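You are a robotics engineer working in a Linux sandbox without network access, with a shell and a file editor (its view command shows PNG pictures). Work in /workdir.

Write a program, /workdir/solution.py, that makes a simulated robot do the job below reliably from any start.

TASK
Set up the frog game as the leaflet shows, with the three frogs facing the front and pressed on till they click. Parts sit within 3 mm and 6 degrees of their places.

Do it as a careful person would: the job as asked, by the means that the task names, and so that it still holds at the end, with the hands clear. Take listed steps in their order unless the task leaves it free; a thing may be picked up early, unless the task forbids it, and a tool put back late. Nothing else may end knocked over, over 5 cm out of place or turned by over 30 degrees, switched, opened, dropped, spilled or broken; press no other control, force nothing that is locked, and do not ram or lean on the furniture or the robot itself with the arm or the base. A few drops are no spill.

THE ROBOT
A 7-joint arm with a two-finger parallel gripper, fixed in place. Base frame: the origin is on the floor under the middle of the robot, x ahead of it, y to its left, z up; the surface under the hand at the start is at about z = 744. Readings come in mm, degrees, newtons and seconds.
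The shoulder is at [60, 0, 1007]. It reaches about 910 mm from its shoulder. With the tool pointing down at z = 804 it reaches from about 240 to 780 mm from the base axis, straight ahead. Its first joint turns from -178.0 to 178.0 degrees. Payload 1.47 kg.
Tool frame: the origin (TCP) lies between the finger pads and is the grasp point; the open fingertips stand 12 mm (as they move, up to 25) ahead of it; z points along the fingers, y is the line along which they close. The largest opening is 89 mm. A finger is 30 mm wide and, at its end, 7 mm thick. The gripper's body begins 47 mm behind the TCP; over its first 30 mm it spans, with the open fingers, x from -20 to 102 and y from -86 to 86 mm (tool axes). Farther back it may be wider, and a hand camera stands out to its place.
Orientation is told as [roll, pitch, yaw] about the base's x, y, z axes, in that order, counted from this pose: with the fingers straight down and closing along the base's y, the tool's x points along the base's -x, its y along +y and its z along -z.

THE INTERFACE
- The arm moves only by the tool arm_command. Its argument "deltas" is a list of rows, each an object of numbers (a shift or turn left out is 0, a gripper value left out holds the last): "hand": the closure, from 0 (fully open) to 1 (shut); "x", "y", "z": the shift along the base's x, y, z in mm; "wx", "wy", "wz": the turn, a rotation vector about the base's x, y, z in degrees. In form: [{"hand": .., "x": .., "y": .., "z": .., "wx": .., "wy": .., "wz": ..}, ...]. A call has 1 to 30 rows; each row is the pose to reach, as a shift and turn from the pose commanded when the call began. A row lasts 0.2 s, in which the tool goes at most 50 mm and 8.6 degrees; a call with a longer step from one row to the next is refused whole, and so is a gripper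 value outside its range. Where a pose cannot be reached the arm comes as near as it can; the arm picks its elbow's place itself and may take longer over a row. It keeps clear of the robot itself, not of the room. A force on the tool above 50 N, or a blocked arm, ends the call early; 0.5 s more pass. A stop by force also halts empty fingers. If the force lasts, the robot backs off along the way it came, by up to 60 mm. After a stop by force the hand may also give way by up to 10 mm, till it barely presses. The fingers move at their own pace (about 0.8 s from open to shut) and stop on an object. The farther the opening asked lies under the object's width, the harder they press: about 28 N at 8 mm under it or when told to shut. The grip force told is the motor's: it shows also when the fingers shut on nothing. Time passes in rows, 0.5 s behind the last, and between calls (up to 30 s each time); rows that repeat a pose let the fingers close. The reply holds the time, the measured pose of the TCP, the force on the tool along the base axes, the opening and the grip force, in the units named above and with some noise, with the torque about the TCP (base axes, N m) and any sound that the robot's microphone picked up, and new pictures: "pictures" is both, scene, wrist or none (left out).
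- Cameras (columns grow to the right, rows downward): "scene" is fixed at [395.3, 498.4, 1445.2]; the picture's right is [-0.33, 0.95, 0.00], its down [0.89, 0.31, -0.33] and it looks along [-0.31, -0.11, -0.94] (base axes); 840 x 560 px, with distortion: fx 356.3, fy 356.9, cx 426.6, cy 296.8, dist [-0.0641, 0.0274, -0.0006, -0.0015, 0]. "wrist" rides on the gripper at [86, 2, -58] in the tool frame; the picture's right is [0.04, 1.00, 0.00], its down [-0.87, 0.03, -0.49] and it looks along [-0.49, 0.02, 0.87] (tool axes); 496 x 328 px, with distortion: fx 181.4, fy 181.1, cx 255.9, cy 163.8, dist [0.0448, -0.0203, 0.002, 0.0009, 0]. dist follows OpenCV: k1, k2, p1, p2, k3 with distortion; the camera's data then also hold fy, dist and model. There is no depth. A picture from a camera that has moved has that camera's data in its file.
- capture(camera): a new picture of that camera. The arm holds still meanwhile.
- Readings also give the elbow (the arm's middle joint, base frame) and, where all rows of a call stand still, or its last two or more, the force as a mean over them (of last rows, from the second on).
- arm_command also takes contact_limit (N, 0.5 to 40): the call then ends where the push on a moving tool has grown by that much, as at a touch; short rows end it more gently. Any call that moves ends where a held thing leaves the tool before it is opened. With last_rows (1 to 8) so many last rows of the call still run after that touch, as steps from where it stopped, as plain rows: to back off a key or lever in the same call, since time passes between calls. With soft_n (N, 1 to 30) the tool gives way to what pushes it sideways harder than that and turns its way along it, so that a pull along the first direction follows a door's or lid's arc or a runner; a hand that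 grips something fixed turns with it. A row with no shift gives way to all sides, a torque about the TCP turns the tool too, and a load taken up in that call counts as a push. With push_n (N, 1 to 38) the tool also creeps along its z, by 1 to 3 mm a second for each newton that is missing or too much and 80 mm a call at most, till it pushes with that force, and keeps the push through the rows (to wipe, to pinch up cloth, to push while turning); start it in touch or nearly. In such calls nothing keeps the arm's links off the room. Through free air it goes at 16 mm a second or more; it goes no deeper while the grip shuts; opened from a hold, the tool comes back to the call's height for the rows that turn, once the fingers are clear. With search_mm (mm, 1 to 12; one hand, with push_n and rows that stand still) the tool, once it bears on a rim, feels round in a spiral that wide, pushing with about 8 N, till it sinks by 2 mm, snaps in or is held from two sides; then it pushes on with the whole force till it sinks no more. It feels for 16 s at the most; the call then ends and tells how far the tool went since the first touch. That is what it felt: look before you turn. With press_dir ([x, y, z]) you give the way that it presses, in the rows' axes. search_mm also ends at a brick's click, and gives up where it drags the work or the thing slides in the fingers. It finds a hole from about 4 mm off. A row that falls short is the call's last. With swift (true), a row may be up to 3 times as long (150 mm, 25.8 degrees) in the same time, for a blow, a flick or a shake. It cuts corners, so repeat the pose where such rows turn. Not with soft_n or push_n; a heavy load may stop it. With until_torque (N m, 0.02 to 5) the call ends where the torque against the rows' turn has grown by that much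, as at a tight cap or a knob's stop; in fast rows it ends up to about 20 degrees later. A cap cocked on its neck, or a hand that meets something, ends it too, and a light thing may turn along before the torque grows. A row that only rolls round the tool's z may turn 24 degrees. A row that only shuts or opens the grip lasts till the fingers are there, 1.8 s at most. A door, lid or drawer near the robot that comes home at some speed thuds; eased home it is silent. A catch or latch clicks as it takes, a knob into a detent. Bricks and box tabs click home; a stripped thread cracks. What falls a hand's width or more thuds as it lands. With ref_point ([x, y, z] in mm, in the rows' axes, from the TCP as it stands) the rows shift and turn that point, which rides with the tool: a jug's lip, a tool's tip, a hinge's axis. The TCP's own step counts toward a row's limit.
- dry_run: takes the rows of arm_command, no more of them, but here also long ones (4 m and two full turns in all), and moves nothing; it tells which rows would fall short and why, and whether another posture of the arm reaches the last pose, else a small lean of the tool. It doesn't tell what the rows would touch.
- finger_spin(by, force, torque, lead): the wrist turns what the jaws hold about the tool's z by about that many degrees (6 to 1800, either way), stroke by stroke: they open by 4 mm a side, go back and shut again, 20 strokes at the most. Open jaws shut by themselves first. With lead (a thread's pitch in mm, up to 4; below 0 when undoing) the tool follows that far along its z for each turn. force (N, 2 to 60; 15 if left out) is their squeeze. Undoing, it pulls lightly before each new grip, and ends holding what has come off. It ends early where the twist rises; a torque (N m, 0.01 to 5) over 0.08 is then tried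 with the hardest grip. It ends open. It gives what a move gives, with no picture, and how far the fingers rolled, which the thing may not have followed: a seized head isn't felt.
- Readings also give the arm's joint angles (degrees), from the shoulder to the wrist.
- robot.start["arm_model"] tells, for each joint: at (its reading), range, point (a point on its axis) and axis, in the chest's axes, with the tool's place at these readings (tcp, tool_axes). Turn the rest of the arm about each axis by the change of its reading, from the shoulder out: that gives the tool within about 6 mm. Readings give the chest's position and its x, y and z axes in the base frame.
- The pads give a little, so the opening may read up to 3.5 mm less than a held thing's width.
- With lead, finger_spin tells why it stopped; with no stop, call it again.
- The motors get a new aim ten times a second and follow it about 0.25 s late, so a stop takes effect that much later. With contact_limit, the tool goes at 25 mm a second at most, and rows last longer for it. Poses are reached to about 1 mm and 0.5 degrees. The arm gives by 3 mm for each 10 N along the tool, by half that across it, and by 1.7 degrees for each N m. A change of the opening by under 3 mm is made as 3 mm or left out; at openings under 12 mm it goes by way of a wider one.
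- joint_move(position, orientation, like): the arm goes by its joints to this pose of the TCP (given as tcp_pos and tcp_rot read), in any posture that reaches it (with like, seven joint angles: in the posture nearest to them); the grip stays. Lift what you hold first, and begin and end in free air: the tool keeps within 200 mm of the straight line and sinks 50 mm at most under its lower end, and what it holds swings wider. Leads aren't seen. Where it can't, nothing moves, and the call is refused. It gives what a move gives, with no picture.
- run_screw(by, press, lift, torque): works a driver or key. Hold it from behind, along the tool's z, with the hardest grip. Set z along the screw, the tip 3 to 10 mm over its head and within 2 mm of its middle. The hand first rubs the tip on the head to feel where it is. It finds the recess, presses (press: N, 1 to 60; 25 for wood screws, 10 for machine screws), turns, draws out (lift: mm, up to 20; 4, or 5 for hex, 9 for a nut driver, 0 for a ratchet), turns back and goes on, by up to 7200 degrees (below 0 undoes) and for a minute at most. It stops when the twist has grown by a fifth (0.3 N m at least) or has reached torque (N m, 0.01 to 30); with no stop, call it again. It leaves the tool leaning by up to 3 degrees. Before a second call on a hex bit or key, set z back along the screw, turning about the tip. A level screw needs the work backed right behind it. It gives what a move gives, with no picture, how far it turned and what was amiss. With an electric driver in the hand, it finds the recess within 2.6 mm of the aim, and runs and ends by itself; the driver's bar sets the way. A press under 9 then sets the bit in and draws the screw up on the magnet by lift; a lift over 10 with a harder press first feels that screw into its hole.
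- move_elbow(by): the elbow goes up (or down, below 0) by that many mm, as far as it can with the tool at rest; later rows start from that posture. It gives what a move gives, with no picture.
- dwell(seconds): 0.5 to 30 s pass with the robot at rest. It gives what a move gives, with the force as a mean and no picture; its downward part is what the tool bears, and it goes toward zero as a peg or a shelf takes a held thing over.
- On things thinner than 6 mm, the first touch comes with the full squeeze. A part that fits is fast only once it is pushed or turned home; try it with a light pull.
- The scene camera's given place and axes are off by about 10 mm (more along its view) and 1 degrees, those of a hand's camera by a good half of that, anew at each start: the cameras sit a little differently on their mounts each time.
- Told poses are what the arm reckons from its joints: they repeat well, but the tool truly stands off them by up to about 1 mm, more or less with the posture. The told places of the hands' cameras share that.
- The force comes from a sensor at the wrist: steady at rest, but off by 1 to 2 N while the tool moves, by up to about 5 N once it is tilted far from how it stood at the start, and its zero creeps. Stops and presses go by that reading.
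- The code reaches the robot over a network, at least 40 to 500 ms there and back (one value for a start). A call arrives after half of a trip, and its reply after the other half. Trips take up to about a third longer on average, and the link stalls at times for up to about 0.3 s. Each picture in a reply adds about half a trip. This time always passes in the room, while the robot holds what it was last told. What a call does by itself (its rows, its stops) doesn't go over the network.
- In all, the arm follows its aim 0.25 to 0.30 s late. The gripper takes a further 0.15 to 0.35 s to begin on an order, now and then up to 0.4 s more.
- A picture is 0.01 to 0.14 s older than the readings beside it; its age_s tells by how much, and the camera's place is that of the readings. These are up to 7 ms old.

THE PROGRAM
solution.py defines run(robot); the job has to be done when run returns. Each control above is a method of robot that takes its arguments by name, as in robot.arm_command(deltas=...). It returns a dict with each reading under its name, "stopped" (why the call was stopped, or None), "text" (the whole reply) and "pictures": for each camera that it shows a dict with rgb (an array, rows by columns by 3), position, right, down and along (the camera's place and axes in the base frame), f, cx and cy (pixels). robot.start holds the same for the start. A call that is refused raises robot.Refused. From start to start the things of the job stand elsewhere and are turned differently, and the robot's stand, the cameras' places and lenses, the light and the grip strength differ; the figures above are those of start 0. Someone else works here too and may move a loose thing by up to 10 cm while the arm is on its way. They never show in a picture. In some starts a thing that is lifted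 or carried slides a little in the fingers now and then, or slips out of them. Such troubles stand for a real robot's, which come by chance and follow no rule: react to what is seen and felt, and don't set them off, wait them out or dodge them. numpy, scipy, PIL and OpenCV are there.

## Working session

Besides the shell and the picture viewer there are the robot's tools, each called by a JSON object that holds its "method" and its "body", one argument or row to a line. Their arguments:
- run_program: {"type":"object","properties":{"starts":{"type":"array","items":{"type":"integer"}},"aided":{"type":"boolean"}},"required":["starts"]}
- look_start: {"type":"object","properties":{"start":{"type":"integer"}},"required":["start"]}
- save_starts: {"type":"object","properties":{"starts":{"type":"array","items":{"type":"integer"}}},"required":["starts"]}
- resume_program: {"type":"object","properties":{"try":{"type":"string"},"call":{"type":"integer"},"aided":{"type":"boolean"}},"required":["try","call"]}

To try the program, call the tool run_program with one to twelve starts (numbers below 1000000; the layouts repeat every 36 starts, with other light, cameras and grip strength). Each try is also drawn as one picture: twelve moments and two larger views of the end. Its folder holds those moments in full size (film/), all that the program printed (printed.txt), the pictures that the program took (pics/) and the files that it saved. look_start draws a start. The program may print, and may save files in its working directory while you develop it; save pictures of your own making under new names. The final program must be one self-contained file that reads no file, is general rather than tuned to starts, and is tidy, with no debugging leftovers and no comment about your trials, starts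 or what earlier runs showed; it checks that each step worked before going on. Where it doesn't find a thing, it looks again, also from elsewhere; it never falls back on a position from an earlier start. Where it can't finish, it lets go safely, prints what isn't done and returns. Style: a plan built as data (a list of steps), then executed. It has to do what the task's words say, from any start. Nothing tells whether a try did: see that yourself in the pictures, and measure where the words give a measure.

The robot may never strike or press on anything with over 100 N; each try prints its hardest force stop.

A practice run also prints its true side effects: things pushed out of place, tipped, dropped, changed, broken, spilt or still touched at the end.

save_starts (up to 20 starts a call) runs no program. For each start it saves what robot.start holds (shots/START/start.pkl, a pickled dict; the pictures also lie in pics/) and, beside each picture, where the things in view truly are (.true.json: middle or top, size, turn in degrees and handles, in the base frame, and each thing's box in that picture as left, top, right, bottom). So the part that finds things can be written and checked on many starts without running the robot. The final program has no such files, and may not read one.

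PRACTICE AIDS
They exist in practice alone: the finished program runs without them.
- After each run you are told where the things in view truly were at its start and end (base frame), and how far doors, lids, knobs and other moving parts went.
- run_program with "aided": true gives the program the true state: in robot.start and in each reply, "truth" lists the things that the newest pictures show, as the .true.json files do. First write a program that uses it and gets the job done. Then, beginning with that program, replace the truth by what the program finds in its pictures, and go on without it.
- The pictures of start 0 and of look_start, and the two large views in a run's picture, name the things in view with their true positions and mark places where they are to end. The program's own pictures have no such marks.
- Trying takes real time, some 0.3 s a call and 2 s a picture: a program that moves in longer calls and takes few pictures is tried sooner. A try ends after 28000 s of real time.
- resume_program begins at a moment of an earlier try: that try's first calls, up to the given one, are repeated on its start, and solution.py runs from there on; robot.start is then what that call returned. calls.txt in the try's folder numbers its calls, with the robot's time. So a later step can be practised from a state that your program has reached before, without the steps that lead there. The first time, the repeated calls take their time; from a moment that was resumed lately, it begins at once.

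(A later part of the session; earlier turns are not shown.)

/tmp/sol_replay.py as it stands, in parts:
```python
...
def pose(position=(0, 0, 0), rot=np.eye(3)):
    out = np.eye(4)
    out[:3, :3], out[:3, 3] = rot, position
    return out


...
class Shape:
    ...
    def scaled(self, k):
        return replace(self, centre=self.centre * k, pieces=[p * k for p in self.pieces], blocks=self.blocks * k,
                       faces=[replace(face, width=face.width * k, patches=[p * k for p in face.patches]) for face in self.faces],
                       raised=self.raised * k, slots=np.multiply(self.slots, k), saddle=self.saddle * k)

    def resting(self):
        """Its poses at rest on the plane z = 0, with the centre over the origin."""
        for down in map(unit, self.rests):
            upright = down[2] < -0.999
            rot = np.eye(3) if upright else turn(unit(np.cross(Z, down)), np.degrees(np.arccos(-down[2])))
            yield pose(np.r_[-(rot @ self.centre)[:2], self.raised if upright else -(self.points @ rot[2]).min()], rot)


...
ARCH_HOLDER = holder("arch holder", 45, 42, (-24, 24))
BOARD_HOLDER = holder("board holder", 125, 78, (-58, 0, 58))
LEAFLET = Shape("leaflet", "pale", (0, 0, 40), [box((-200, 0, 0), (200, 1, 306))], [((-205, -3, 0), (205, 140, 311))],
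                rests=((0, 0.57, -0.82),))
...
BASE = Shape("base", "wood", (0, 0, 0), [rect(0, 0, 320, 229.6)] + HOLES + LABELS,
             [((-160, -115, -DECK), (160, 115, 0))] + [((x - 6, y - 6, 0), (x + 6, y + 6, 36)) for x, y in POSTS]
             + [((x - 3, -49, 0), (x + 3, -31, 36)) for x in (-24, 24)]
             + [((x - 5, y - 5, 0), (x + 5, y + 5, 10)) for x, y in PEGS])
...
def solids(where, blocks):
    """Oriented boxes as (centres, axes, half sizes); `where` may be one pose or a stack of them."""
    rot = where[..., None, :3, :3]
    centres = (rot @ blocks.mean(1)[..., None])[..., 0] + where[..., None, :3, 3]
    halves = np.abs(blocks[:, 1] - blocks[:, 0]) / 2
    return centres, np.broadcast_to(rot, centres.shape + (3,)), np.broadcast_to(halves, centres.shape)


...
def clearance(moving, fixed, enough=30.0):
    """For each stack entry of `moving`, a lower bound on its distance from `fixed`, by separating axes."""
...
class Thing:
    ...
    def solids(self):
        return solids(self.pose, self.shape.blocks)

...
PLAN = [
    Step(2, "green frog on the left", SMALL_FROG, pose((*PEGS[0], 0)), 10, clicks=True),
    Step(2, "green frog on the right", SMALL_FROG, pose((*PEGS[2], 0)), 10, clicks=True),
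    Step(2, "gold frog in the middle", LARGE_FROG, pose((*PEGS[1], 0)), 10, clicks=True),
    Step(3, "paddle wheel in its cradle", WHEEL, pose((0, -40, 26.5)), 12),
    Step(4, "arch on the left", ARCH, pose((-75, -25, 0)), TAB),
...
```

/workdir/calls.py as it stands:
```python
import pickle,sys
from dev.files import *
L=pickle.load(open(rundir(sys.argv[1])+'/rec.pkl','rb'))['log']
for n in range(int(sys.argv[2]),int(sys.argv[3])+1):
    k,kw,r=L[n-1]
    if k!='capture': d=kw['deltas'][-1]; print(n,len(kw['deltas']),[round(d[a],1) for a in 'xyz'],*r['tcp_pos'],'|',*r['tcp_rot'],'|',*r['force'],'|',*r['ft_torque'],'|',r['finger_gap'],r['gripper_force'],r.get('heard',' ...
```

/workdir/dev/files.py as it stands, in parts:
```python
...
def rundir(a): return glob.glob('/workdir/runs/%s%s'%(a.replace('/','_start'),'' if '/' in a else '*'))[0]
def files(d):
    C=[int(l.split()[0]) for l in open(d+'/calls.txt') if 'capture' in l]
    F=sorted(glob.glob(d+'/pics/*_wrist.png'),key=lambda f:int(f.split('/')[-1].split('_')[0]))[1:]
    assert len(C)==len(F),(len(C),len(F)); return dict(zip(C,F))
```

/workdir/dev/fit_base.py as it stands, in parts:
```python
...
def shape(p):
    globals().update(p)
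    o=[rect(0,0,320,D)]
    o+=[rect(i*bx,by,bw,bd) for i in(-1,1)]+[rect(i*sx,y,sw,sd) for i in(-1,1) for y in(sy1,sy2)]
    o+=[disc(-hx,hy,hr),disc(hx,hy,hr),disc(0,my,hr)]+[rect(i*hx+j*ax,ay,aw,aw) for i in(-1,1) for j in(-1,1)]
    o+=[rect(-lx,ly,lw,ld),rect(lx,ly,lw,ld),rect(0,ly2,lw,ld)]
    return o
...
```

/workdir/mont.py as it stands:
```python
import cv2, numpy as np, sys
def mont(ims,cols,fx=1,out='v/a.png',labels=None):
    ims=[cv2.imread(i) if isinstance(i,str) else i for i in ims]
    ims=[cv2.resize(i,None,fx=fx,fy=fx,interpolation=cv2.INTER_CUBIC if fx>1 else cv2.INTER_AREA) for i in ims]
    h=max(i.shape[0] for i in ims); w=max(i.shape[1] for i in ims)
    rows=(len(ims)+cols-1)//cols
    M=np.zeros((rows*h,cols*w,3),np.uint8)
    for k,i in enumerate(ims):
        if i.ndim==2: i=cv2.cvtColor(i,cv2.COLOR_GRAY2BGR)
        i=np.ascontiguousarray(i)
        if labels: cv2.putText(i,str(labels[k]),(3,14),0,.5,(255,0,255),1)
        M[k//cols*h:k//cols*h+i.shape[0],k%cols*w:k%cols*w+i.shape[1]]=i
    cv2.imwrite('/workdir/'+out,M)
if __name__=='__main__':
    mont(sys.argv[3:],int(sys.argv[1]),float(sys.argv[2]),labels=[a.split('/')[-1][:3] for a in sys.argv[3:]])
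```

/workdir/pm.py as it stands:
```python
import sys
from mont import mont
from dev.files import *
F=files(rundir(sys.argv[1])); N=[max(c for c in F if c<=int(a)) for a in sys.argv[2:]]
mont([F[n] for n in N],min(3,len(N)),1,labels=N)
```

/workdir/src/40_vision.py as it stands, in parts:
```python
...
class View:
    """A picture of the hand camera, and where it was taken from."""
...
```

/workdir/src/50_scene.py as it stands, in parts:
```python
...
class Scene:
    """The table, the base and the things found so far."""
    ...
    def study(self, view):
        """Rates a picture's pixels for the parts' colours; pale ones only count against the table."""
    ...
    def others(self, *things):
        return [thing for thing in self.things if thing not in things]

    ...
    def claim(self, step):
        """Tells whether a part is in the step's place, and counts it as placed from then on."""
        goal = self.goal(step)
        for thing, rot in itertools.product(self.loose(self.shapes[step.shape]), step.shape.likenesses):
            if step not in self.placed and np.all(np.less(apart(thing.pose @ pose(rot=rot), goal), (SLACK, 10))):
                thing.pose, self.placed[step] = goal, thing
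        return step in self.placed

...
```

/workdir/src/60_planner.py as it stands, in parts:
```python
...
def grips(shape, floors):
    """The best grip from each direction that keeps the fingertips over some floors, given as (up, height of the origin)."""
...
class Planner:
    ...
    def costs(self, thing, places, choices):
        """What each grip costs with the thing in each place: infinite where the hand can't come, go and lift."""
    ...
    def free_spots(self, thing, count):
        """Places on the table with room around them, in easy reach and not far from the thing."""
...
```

```bash
cd /workdir
python3 calls.py 016/138 58 70; echo; python3 calls.py 016/109 73 84;  python3 calls.py 016/109 157 162; python3 pm.py 016/109 156 71 164
```

```text
58 25 [8.6, -1.2, -19.8] 272.1 569.1 899.7 | -0.2 -0.3 176.1 | -0.1 -0.6 0.3 | 0.1 -0.03 0.01 | 35.3 0.0 
59 2 [0.0, 0.0, -40.0] 272.0 569.4 863.3 | -0.2 -0.3 176.1 | -0.1 -0.3 1.1 | 0.02 -0.02 0.01 | 35.3 0.1 
60 1 [0.0, 0.0, 0.0] 273.5 572.7 872.9 | -1.4 -0.1 176.1 | 0.5 0.8 10.9 | 0.35 -0.06 0.0 | 9.1 27.7 
61 3 [0.3, 0.5, -3.0] 273.6 573.5 872.9 | -1.3 0.0 176.1 | -1.3 -2.2 16.9 | 0.14 -0.04 0.0 | 9.1 28.1 
62 3 [-0.8, -1.3, -3.0] 273.6 573.2 872.8 | -1.6 -0.1 176.2 | -1.2 -1.8 20.0 | 0.21 0.01 0.03 | 9.1 28.0 
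63 3 [-0.7, -1.1, -3.0] 273.6 573.0 872.8 | -1.9 -0.1 176.2 | -1.2 -2.3 23.5 | 0.21 0.0 0.04 | 9.1 28.2 
64 3 [-0.7, -1.4, -3.0] 273.3 572.3 872.7 | -2.4 -0.1 176.2 | 0.5 -0.7 26.4 | 0.32 0.16 0.07 | 9.1 28.2 
65 3 [0.3, -0.4, -3.0] 273.3 572.2 872.7 | -2.5 0.0 176.1 | -0.3 -1.7 29.1 | 0.31 0.01 0.0 | 9.1 28.0 
66 3 [-0.2, -1.0, -3.0] 273.3 572.2 872.7 | -2.5 0.0 176.1 | -1.2 -4.0 33.6 | 0.23 0.09 0.04 | 9.1 28.0 
67 3 [-0.7, -2.4, -3.0] 273.4 571.4 872.7 | -3.1 0.0 176.1 | -0.1 -2.4 36.9 | 0.37 0.15 0.02 | 9.1 27.3 
68 3 [-0.1, -1.4, -3.0] 273.4 571.1 872.6 | -3.3 0.0 176.1 | -1.4 -2.1 39.7 | 0.38 0.1 -0.04 | 9.1 27.8 
69 3 [-0.8, -1.3, -3.0] 273.3 570.7 872.5 | -3.7 0.0 176.1 | -0.2 -1.7 42.9 | 0.52 0.16 -0.01 | 9.1 28.0 
70 3 [-0.1, -1.0, -3.0] 273.0 574.0 874.0 | -4.6 0.1 176.1 | 0.0 2.7 2.7 | 0.19 -0.05 0.02 | 7.7 27.7 

73 2 [0.0, 0.0, -40.0] 285.8 516.5 869.6 | 0.4 -0.1 -37.6 | -0.3 0.1 0.8 | -0.04 0.01 0.0 | 34.9 0.6 
74 1 [0.0, 0.0, 0.0] 288.5 518.9 878.7 | 1.6 0.1 -37.7 | 1.2 0.0 12.1 | 0.17 -0.2 0.02 | 8.8 28.5 
75 3 [0.7, 0.0, -3.0] 288.7 519.2 878.8 | 1.6 0.1 -37.6 | -0.5 -2.1 17.3 | 0.05 -0.16 0.0 | 8.8 28.2 
76 3 [-0.3, -1.3, -3.0] 288.6 519.0 878.8 | 1.8 0.2 -37.6 | -1.3 -1.7 21.2 | 0.03 -0.19 -0.05 | 8.8 28.2 
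77 3 [-0.8, -1.0, -3.0] 288.4 518.8 878.7 | 2.1 0.2 -37.6 | -0.5 -3.0 25.1 | 0.07 -0.13 0.04 | 8.8 27.6 
78 3 [-0.3, -1.8, -3.0] 288.2 518.4 878.6 | 2.5 0.3 -37.6 | -1.2 -0.7 26.5 | 0.04 -0.31 -0.04 | 8.8 27.4 
79 3 [-0.7, -0.4, -3.0] 288.1 518.4 878.6 | 2.6 0.3 -37.6 | -1.0 -3.4 31.2 | 0.04 -0.24 0.0 | 8.8 27.9 
80 3 [-0.6, -2.0, -3.0] 288.0 518.1 878.4 | 3.0 0.4 -37.7 | -1.2 -1.2 34.1 | 0.15 -0.25 -0.01 | 8.8 28.2 
81 3 [-0.7, -0.7, -3.0] 287.8 517.8 878.3 | 3.3 0.5 -37.7 | -0.3 -2.8 38.5 | 0.17 -0.23 0.0 | 8.8 27.7 
82 3 [-0.2, -1.7, -3.0] 287.7 517.6 878.2 | 3.5 0.6 -37.7 | -1.7 -2.9 42.9 | 0.14 -0.26 -0.04 | 8.8 28.1 
83 3 [-1.0, -1.7, -3.0] 287.3 517.0 878.2 | 3.9 0.7 -37.7 | -1.3 -1.7 45.8 | 0.23 -0.34 -0.04 | 8.8 28.3 
84 3 [-0.8, -1.0, -3.0] 288.8 519.2 879.5 | 4.7 0.8 -37.7 | 2.9 4.6 -1.0 | 0.06 -0.16 -0.02 | 7.6 27.7 
157 3 [-21.3, 9.3, -38.5] 610.7 232.7 779.6 | 0.1 -31.1 156.4 | -0.2 0.0 0.1 | 0.02 -0.05 -0.02 | 50.0 0.1 
158 1 [0.0, 0.0, 0.0] 610.6 232.6 779.5 | 0.1 -31.1 156.4 | -0.5 0.0 0.3 | 0.0 -0.05 0.01 | 36.3 28.2 
159 2 [0.0, 0.0, 20.0] 610.9 233.2 800.1 | 0.1 -31.1 156.4 | -0.2 0.4 -0.6 | -0.04 -0.06 0.01 | 36.3 27.8 
160 30 [98.0, -289.0, 79.1] 622.0 212.7 885.5 | -12.1 -31.2 171.3 | 0.1 -0.1 -0.3 | 0.03 0.01 -0.01 | 23.9 0.0 thud
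161 1 [0.0, 0.0, 0.0] 622.1 212.7 885.0 | -12.2 -31.1 171.3 | -0.3 0.1 0.2 | 0.01 -0.08 -0.01 | 50.0 0.0 
162 5 [21.1, -12.8, 37.6] 635.0 204.7 909.8 | -12.1 -30.8 171.3 | -0.2 0.6 0.2 | -0.06 -0.06 0.02 | 50.0 0.0 
```

```bash
cd /workdir && cat >> dev/lib.py <<'E'
from dev.files import *
ALL={s.name:s for s in [st.shape for st in PLAN]+[BASE,LEAFLET,ARCH_HOLDER,BOARD_HOLDER]}
class Rec:
    def __init__(s,name):
        s.d=rundir(name); s.F=files(s.d); R=pickle.load(open(s.d+'/rec.pkl','rb')); s.ev,s.log,s.start=R['ev'],R['log'],R['start']
        m=s.of('mount')[0]; s.mount,s.scale=m['mount'],m['scale']; e=s.of('stock')[0]; s.cache={}; s.sc=None
        s.sc=Scene(e['things'][0][2],s.scale,[s.view(n) for n in e['views']]); s.P=Planner(s.start); s.P.scene=s.sc; s.P.floor=s.sc.table
    def of(s,kind,n=None): return [e for e in s.ev if e['kind']==kind and n in (None,e['n'])]
    def view(s,n):
        if n not in s.cache:
            r=s.log[n-1][2]; v=s.cache[n]=View(dict(r['pictures']['wrist'],rgb=cv2.imread(s.F[n])[...,::-1]),r['tool'],r['gap'],s.mount); v.n=n; v.truth=r.get('truth')
            if s.sc: s.sc.study(v)
        return s.cache[n]
    def thing(s,p):
        S=ALL[p[0]]; return Thing(s.sc.shapes.get(S) or S.scaled(p[1]/S.radius),p[2].copy())
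    def at(s,e):
        s.sc.things=[s.thing(p) for p in e['things']]; s.sc.base=s.sc.things[0]; s.sc.placed={}
        for st in PLAN:
            if e['kind']!='follow_up': s.sc.claim(st)
        return s.sc,[s.view(n) for n in e['views']]
E
cat > dev/t_v.py <<'E'
from dev.lib import *
R=Rec('016/109'); e=R.of('transfer',170)[0]; sc,_=R.at(e); t=sc.things[e['i']]; P=R.P
print(t.pose,sorted((round(clearance(solids(t.pose[None],t.shape.blocks),o.solids,100.)[0]),o.shape.name) for o in sc.others(t))[:3])
lying=(t.pose[2,:3],t.pose[2,3]-sc.table); G=grips(t.shape,[lying]); C=P.costs(t,[t.pose],G)[0]; print(len(G),np.isfinite(C).sum(),[r[2,:3] for r in t.shape.resting()])
print([('xyz'[np.abs(g.pose[:3,1]).argmax()],round(c,1)) for g,c in zip(G,C) if np.isfinite(c)])
print(list(P.free_spots(t,3)))
E
python3 -m dev.t_v
```

```text
[[ -0.01  -0.69   0.72 598.34]
 [ -0.01   0.72   0.69 132.4 ]
 [ -1.     0.    -0.02 765.59]
 [  0.     0.     0.     1.  ]] [(-5, 'silver ring'), (37, 'arch holder'), (47, 'arch')]
72 0 [array([0., 0., 1.]), array([-1.  ,  0.  , -0.02]), array([ 1.  ,  0.  , -0.02]), array([-0.  , -0.99, -0.16]), array([-0. ,  1. ,  0.1]), array([-0.  , -0.8 , -0.61]), array([-0.97,  0.08, -0.22]), array([ 0.97,  0.08, -0.22])]
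[]
[array([614.72,  10.14, 749.1 ]), array([614.72, 250.14, 749.1 ]), array([734.72,  30.14, 749.1 ])]
```

View /workdir/v/a.png

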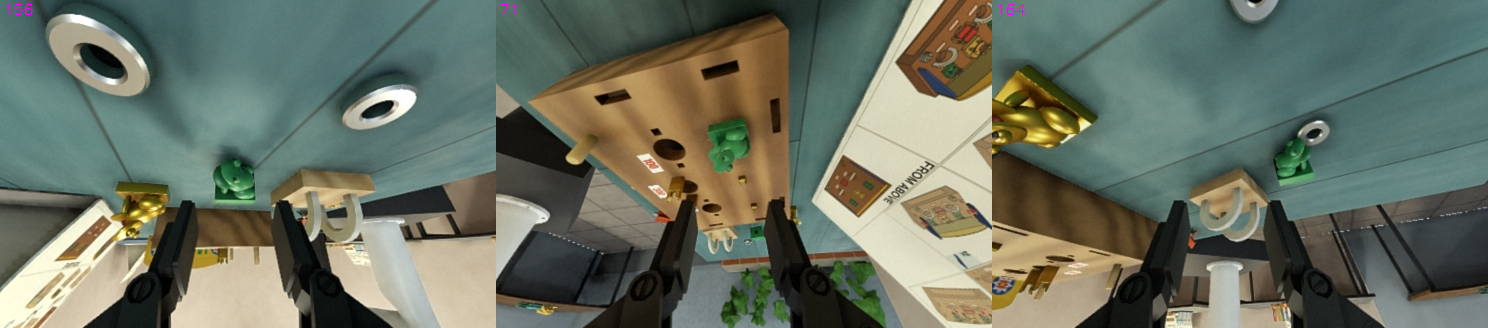

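```bash
cd /workdir && wc -l src/*.py dev/*.py && cat src/00_head.py src/10_geometry.py src/20_shapes.py
```

```text
    28 src/00_head.py
    90 src/10_geometry.py
   217 src/20_shapes.py
   114 src/30_arm.py
   290 src/40_vision.py
   177 src/50_scene.py
   186 src/60_planner.py
   230 src/70_game.py
    29 src/80_plan.py
    31 src/90_run.py
    11 dev/c0.py
    85 dev/c1.py
     5 dev/ed.py
     6 dev/files.py
    29 dev/fit_base.py
    30 dev/fit_frog.py
    30 dev/fit_hand.py
    54 dev/fit_misc.py
    64 dev/hooks.py
    16 dev/leaf.py
    53 dev/lib.py
    13 dev/replay.py
    13 dev/rests.py
    15 dev/t_base.py
    29 dev/t_col.py
    18 dev/t_hunt.py
     8 dev/t_map.py
    26 dev/t_plan.py
     6 dev/t_v.py
    52 dev/wrap.py
  1955 total
"""Sets up the frog game: frogs, paddle wheel, arches, rings, back board and side boards.

The hand camera is calibrated on the holes of the game's base. Every part is located by fitting its outline to
several pictures, regripped on the table where it lies awkwardly, fitted by feel and then checked by eye.
Lengths are in mm, angles in degrees, and poses are 4 x 4 matrices.
"""
import itertools
from collections import Counter
from contextlib import suppress
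from dataclasses import dataclass, field, replace

import cv2
import numpy as np
from scipy.spatial.transform import Rotation


class Trouble(Exception):
    """A step did not work out as planned."""


class NoWay(Trouble):
    """The hand can't get to a pose."""


class Dropped(Trouble):
    """The held part has left the fingers."""


# ---------------------------------------------------------------- geometry

X, Y, Z = np.eye(3)


def unit(v):
    return np.asarray(v, float) / np.linalg.norm(v)


def turn(axis, degrees):
    return Rotation.from_rotvec(np.asarray(axis, float) * np.radians(degrees)).as_matrix()


def rotvec(rot):
    return Rotation.from_matrix(rot).as_rotvec(degrees=True)


def pose(position=(0, 0, 0), rot=np.eye(3)):
    out = np.eye(4)
    out[:3, :3], out[:3, 3] = rot, position
    return out


def twist(v):
    """The pose for a shift and a rotation vector."""
    return pose(v[:3], turn(v[3:6], 1))


def inverse(p):
    return pose(-p[:3, :3].T @ p[:3, 3], p[:3, :3].T)


def apply(p, points):
    return np.asarray(points) @ p[:3, :3].T + p[:3, 3]


def shifted(p, shift):
    return pose(p[:3, 3] + shift, p[:3, :3])


def nudged(p, v):
    """The pose shifted and turned about its own origin, in its parent's axes."""
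    return pose(p[:3, 3] + v[:3], turn(v[3:6], 1) @ p[:3, :3])


def apart(a, b):
    """Distance and angle between two poses."""
    return np.linalg.norm(a[:3, 3] - b[:3, 3]), np.linalg.norm(rotvec(a[:3, :3].T @ b[:3, :3]))


def heading(v):
    return np.degrees(np.arctan2(v[1], v[0]))


def wrap(degrees):
    return (degrees + 180) % 360 - 180


def box(low, high):
    return np.array(list(itertools.product(*zip(low, high))), float)


def rect(x, y, width, depth, z=0):
    return np.array([[x + i * width / 2, y + j * depth / 2, z] for i, j in ((-1, -1), (1, -1), (1, 1), (-1, 1))])


def disc(x, y, radius, z=0, corners=24):
    a = np.linspace(0, 2 * np.pi, corners, endpoint=False)
    return np.c_[x + radius * np.cos(a), y + radius * np.sin(a), np.full(corners, z)]


def ellipsoid(centre, radii, pitch=0, corners=150):
    k = np.arange(corners) + 0.5
    height, a = 1 - 2 * k / corners, np.pi * (1 + 5 ** 0.5) * k
    ball = np.c_[np.sqrt(1 - height ** 2) * np.cos(a), np.sqrt(1 - height ** 2) * np.sin(a), height]
    return (ball * radii) @ turn(X, pitch).T + centre


def least_squares(residuals, count, spread, prior, steps=2):
    """Robust Gauss-Newton from zero. `prior` gives further residuals that are not down-weighted."""
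    v = np.zeros(count)
    r0, p0 = residuals(v), prior(v)
    jac = np.array([residuals(e) - r0 for e in np.eye(count) * 1e-3]).T * 1e3
    jac_prior = np.array([prior(e) - p0 for e in np.eye(count) * 1e-3]).T * 1e3
    for _ in range(steps):
        weighted = jac.T / (1 + ((r0 + jac @ v) / spread) ** 2) ** 2
        v = -np.linalg.solve(weighted @ jac + jac_prior.T @ jac_prior, weighted @ r0 + jac_prior.T @ p0)
    return v, r0 + jac @ v


# ---------------------------------------------------------------- shapes, at nominal size; the front is -y

@dataclass
class Face:
    """Two opposite sides of a part that the fingers can close on."""
    axis: np.ndarray
    width: float
    patches: list  # sets of points, midway between the sides; the pads should cover some of each
    cost: float = 0


@dataclass(eq=False)
class Shape:
    name: str
    colour: str
    centre: np.ndarray                         # of its mass
    pieces: list                               # convex point sets that make up the outline
    blocks: np.ndarray                         # (low, high) corners of the boxes that enclose it
    faces: list = field(default_factory=list)
    rests: tuple = ((0, 0, -1),)               # the directions that can point down when it lies still
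    likenesses: tuple = (np.eye(3),)           # turns that leave it the same
    raised: float = 0                          # the height of its origin when it waits upright
    holder: str = ""                           # what it waits in
    slots: tuple = ()                          # where along y it takes other things
    saddle: float = 0                          # the height at which the fingertips bear when it is pressed on

    def __post_init__(self):
        self.centre, self.blocks = np.array(self.centre, float), np.array(self.blocks, float)
        self.points = np.vstack(self.pieces)
        self.radius = np.linalg.norm(self.points - self.centre, axis=1).max()

    def scaled(self, k):
        return replace(self, centre=self.centre * k, pieces=[p * k for p in self.pieces], blocks=self.blocks * k,
                       faces=[replace(face, width=face.width * k, patches=[p * k for p in face.patches]) for face in self.faces],
                       raised=self.raised * k, slots=np.multiply(self.slots, k), saddle=self.saddle * k)

    def resting(self):
        """Its poses at rest on the plane z = 0, with the centre over the origin."""
        for down in map(unit, self.rests):
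            upright = down[2] < -0.999
            rot = np.eye(3) if upright else turn(unit(np.cross(Z, down)), np.degrees(np.arccos(-down[2])))
            yield pose(np.r_[-(rot @ self.centre)[:2], self.raised if upright else -(self.points @ rot[2]).min()], rot)


def patch(xs, ys, zs):
    """A grid of points; each argument is one value or a (first, last, count) range."""
    return np.array(list(itertools.product(*(np.linspace(*a) if np.ndim(a) else [a] for a in (xs, ys, zs)))), float)


def plate(outline):
    """A piece of 8 mm board that stands in the x-z plane."""
    return np.array([(x, y, z) for x, z in outline for y in (-4, 4)], float)


def frog(name, colour, k, width, depth):
    body = [ellipsoid((0, 2.6, 16), (17, 22.4, 14.4), -32.5), ellipsoid((0, -15.4, 23.9), (15.4, 15.4, 5.3), -7),
            ellipsoid((0, -7.8, 37.6), (15.9, 18.2, 5.7), -43.3)]
    for side in (-1, 1):
        body += [ellipsoid((15.9 * side, 10.8, 9.9), (8, 13.8, 8.9)),
                 ellipsoid((14 * side, -13.7, 11.4), (3, 4.6, 12.4), corners=60),
                 ellipsoid((9.9 * side, -4.2, 42), (4.9, 4.9, 4.9), corners=60)]
    x, y = width / 2, depth / 2
    flanks = Face(X, 48 * k, [patch(0, (-14, 16, 12), (1, 11, 5)), patch(0, (8 * k, 14 * k, 4), (12 + 7 * k, 12 + 13 * k, 4))])
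    jut = np.degrees((30.4 * k - y) / (9 + 25 * k))
    lip_and_heel = Face(turn(X, jut) @ Y, depth + 1, [p @ turn(X, -jut) + 7.5 * Z for p in (
        patch((-9, 9, 10), 0, (-3, 4, 5)), patch((-3, 3, 4), 0, (1.5 + 25 * k, 7.5 + 25 * k, 4)))], 3)
    crown_and_sole = Face(Z, 12 + 51 * k, [patch((-5, 5, 5), (-18 * k - 4, -18 * k + 10, 6), 6 + 25.5 * k)], 3)
    return Shape(name, colour, (0, 0, 3 + 18 * k), [box((-x, -y, 0), (x, y, 12))] + [p * k + 12 * Z for p in body],
                 [((-24 * k, -y, 0), (24 * k, y, 12 + 19 * k)), ((-17 * k, -31 * k, 12), (17 * k, 20 * k, 12 + 51 * k))],
                 [flanks, lip_and_heel, crown_and_sole],
                 ((0, 0, -1), (1, 0, 0.02), (-1, 0, 0.02), (0, 1, 0.16), (0, -1, -0.1), (0, 0.8, 0.61),
                  (0.97, -0.08, 0.22), (-0.97, -0.08, 0.22)), saddle=12 + 21 * k)


def arch():
    angles = np.radians(np.arange(0, 181, 15))
    bow = [plate([(r * np.cos(a), 14.4 + r * np.sin(a)) for r in (22, 34) for a in pair]) for pair in zip(angles, angles[1:])]
    legs = [box((x - 6, -4, 0), (x + 6, 4, 14.4)) for x in (-28, 28)]
    return Shape("arch", "pale", (0, 0, 26), legs + bow, [((-34, -4, -TAB), (34, 4, 48.4))],
                 [Face(Y, 8, [patch((-13, 13, 8), 0, (28, 48, 8))])], UPRIGHT_OR_FLAT, EITHER_WAY, HOLDER, "arch holder")


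def ring(name, colour):
    rims = [disc(0, 0, radius, z, 16) for radius in (7.6, 15.2) for z in (7.5, 9.7)]
    return Shape(name, colour, (0, 0, 5), [np.vstack([rim[[i - 1, i]] for rim in rims]) for i in range(16)],
                 [((-14.5, -14.5, 0), (14.5, 14.5, 10))], [Face(Y, 31, [patch((-5, 5, 5), 0, (1, 10, 10))])],
                 likenesses=tuple(turn(Z, a) for a in range(0, 360, 15)))


def holder(name, x, y, slots):
    corners = (-x, -y, 0), (x, y, HOLDER)
    return Shape(name, "pale", (0, 0, HOLDER / 2), [box(*corners)], [corners], likenesses=EITHER_WAY, slots=slots)


DECK = 70    # height of the base's top, which is its origin
HOLDER = 20  # height of the two holders
TAB = 14     # length of the tabs under the boards and arches
BACK_TOP = [(0, 115), (25, 114.5), (50, 113), (75, 110.3), (100, 106), (125, 99.6), (140, 93), (150, 85)]

UPRIGHT_OR_FLAT = ((0, 0, -1), (0, 1, 0), (0, -1, 0))
EITHER_WAY = (np.eye(3), turn(Z, 180))

SMALL_FROG = frog("green frog", "green", 0.72, 34, 38.2)
LARGE_FROG = frog("gold frog", "gold", 1, 46.4, 52.4)
WHEEL = Shape("paddle wheel", "red", (0, 0, 0), [box((-19, -18, -1.6), (19, 18, 1.6)) @ turn(X, a) for a in (45, -45)],
              [((-19, -14, -14), (19, 14, 14)), ((-31, -2.5, -2.5), (31, 2.5, 2.5))],
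              [Face(Y, 27.7, [patch((-13, 13, 8), 0, (-13.5, 12, 14))]), Face(X, 62, [patch(0, (-6, 6, 4), (-6, 6, 4))], 2.5)],
              likenesses=EITHER_WAY, raised=13.9)
ARCH = arch()
GOLD_RING = ring("gold ring", "gold")
SILVER_RING = ring("silver ring", "pale")
BACK_BOARD = Shape("back board", "gold", (0, 0, 54), [plate([(-150, 18), (150, 18)] + BACK_TOP + [(-x, z) for x, z in BACK_TOP[1:]])],
                   [((-150, -4, 0), (150, 4, 102)), ((-115, -4, -TAB), (115, 4, 115))],
                   [Face(Y, 8, [patch((-13, 13, 8), 0, (70, 100, 10))])], UPRIGHT_OR_FLAT, EITHER_WAY, HOLDER, "board holder")
SIDE_BOARD = Shape("side board", "blue", (12, 0, 29), [plate([(-82, 0), (82, 0), (82, 75), (58, 75), (-82, 29.5)])],
                   [((-82, -4, 0), (20, 4, 62)), ((20, -4, 0), (82, 4, 75)), ((-65, -4, -TAB), (65, 4, 0))],
                   [Face(Y, 8, [patch((-6, 20, 8), 0, (26, 52, 10))])], UPRIGHT_OR_FLAT, raised=HOLDER, holder="board holder")
ARCH_HOLDER = holder("arch holder", 45, 42, (-24, 24))
BOARD_HOLDER = holder("board holder", 125, 78, (-58, 0, 58))
LEAFLET = Shape("leaflet", "pale", (0, 0, 40), [box((-200, 0, 0), (200, 1, 306))], [((-205, -3, 0), (205, 140, 311))],
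                rests=((0, 0.57, -0.82),))

PEGS = [(-82, 52), (0, 48), (82, 52)]
POSTS = [(-112, -94), (112, -94)]
HOLES = ([rect(x, 102, 40.8, 8.8) for x in (-90, 90)] + [rect(x, y, 8.8, 30.8) for x in (-146, 146) for y in (-40, 60)]
         + [disc(x, y, 18.1) for x, y in ((-75, -25), (0, -40), (75, -25))]
         + [rect(x, -25, 8.8, 8.8) for x in (-103, -47, 47, 103)])
LABELS = [rect(x, y, 34.4, 16.4) for x, y in ((-60, -59.2), (0, -84.2), (60, -59.2))]
BASE = Shape("base", "wood", (0, 0, 0), [rect(0, 0, 320, 229.6)] + HOLES + LABELS,
             [((-160, -115, -DECK), (160, 115, 0))] + [((x - 6, y - 6, 0), (x + 6, y + 6, 36)) for x, y in POSTS]
             + [((x - 3, -49, 0), (x + 3, -31, 36)) for x in (-24, 24)]
             + [((x - 5, y - 5, 0), (x + 5, y + 5, 10)) for x, y in PEGS])
TRIMMINGS = replace(BASE, pieces=LABELS + [box(*block) for block in BASE.blocks[1:]])
BODY = replace(BASE, pieces=[box(*BASE.blocks[0])])

ROUGH_TABLE = 744                            # its height, until it is measured
CAMERA = np.array([88.0, 0, -58])            # about where the hand camera sits on the tool
GAZE = np.array([-0.42, 0, 0.907])           # a line of sight that passes over the fingers
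OPEN = 89
HAND = [((-22, -53, -77), (22, 53, -46)), ((-40, -58, -150), (40, 58, -75)), ((-58, -22, -120), (-25, 22, -76)),
        ((-47, -65, -200), (47, 65, -150)), ((-60, -60, -300), (60, 60, -200)),
        ((58, -28, -90), (119, 28, -39)), ((30, -13, -133), (83, 13, -70))]


def fingertip(gap):
    """How far the fingertips stand ahead of the TCP; they swing on 55 mm links."""
    return np.sqrt(55 ** 2 - (gap / 2 - 9) ** 2) - 30


def hand_blocks(gap, shut=None):
    """Boxes round the gripper in the tool frame, covering the fingers' way from `gap` down to `shut`."""
    shut = gap if shut is None else shut
    inner, half, tip, root = shut / 2, gap / 2, fingertip(np.clip(18, shut, gap)), fingertip(gap)
    side = np.array([((-12.5, inner, root - 4), (12.5, half + 7, tip)), ((-15.5, inner, root - 40), (15.5, half + 7, tip - 3)),
                     ((-12, inner + 3, root - 52), (12, half + 15, tip - 18)),
                     ((-14, inner + 3, root - 68), (14, half + 34, tip - 45)), ((-14, 15, -76), (14, max(half + 42, 62), tip - 58))])
    return np.vstack([side, side * (1, -1, 1), HAND])


def solids(where, blocks):
    """Oriented boxes as (centres, axes, half sizes); `where` may be one pose or a stack of them."""
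    rot = where[..., None, :3, :3]
    centres = (rot @ blocks.mean(1)[..., None])[..., 0] + where[..., None, :3, 3]
    halves = np.abs(blocks[:, 1] - blocks[:, 0]) / 2
    return centres, np.broadcast_to(rot, centres.shape + (3,)), np.broadcast_to(halves, centres.shape)


def joined(groups):
    return tuple(np.concatenate(column) for column in zip(*groups))


def clearance(moving, fixed, enough=30.0):
    """For each stack entry of `moving`, a lower bound on its distance from `fixed`, by separating axes."""
    out = np.full(len(moving[0]), enough)
    local = np.einsum("pmfi,fij->pmfj", moving[0][:, :, None] - fixed[0], fixed[1], optimize=True)
    rough = np.linalg.norm(np.maximum(np.abs(local) - fixed[2], 0), axis=-1) - np.linalg.norm(moving[2], axis=-1)[..., None]
    p, m, f = np.nonzero(rough < enough)
    if len(p):
        a, b = moving[1][p, m].swapaxes(1, 2), fixed[1][f].swapaxes(1, 2)
        axes = np.concatenate([a, b, np.cross(a[:, :, None], b[:, None]).reshape(-1, 9, 3)], 1)
        axes /= np.linalg.norm(axes, axis=-1, keepdims=True) + 1e-9
        gaps = (np.abs(axes @ (moving[0][p, m] - fixed[0][f])[..., None]) - np.abs(axes @ moving[1][p, m]) @ moving[2][p, m, :, None]
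                - np.abs(axes @ fixed[1][f]) @ fixed[2][f, :, None])[..., 0]
        np.minimum.at(out, p, np.where(np.linalg.norm(axes, axis=-1) > 0.5, gaps, -np.inf).max(1))
    return out


def hidden(eye, points, fixed):
    """Which points have a box on their line of sight, clearly in front of them."""
    centres, axes, halves = fixed
    lengths = np.linalg.norm(points - eye, axis=1)
    rays = (points - eye) / lengths[:, None]
    r, f = np.nonzero(np.maximum(rays @ (centres - eye).T, 0) ** 2 >= ((centres - eye) ** 2 - halves ** 2).sum(1))
    slope = 1 / (np.einsum("ni,nij->nj", rays[r], axes[f]) + 1e-9)
    middle, extent = np.einsum("fi,fij->fj", centres - eye, axes)[f] * slope, halves[f] * np.abs(slope)
    enter, leave = (middle - extent).max(1), (middle + extent).min(1)
    return np.bincount(r[(enter < leave) & (enter > 0) & (enter < lengths[r] - 3)], minlength=len(points)) > 0


@dataclass(eq=False)
class Thing:
    shape: Shape
    pose: np.ndarray

    @property
    def centre(self):
        return apply(self.pose, self.shape.centre)

    @property
    def solids(self):
        return solids(self.pose, self.shape.blocks)

    @property
    def slots(self):
        return [self.pose @ pose((0, y, self.shape.blocks[0, 1, 2])) for y in self.shape.slots]
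```

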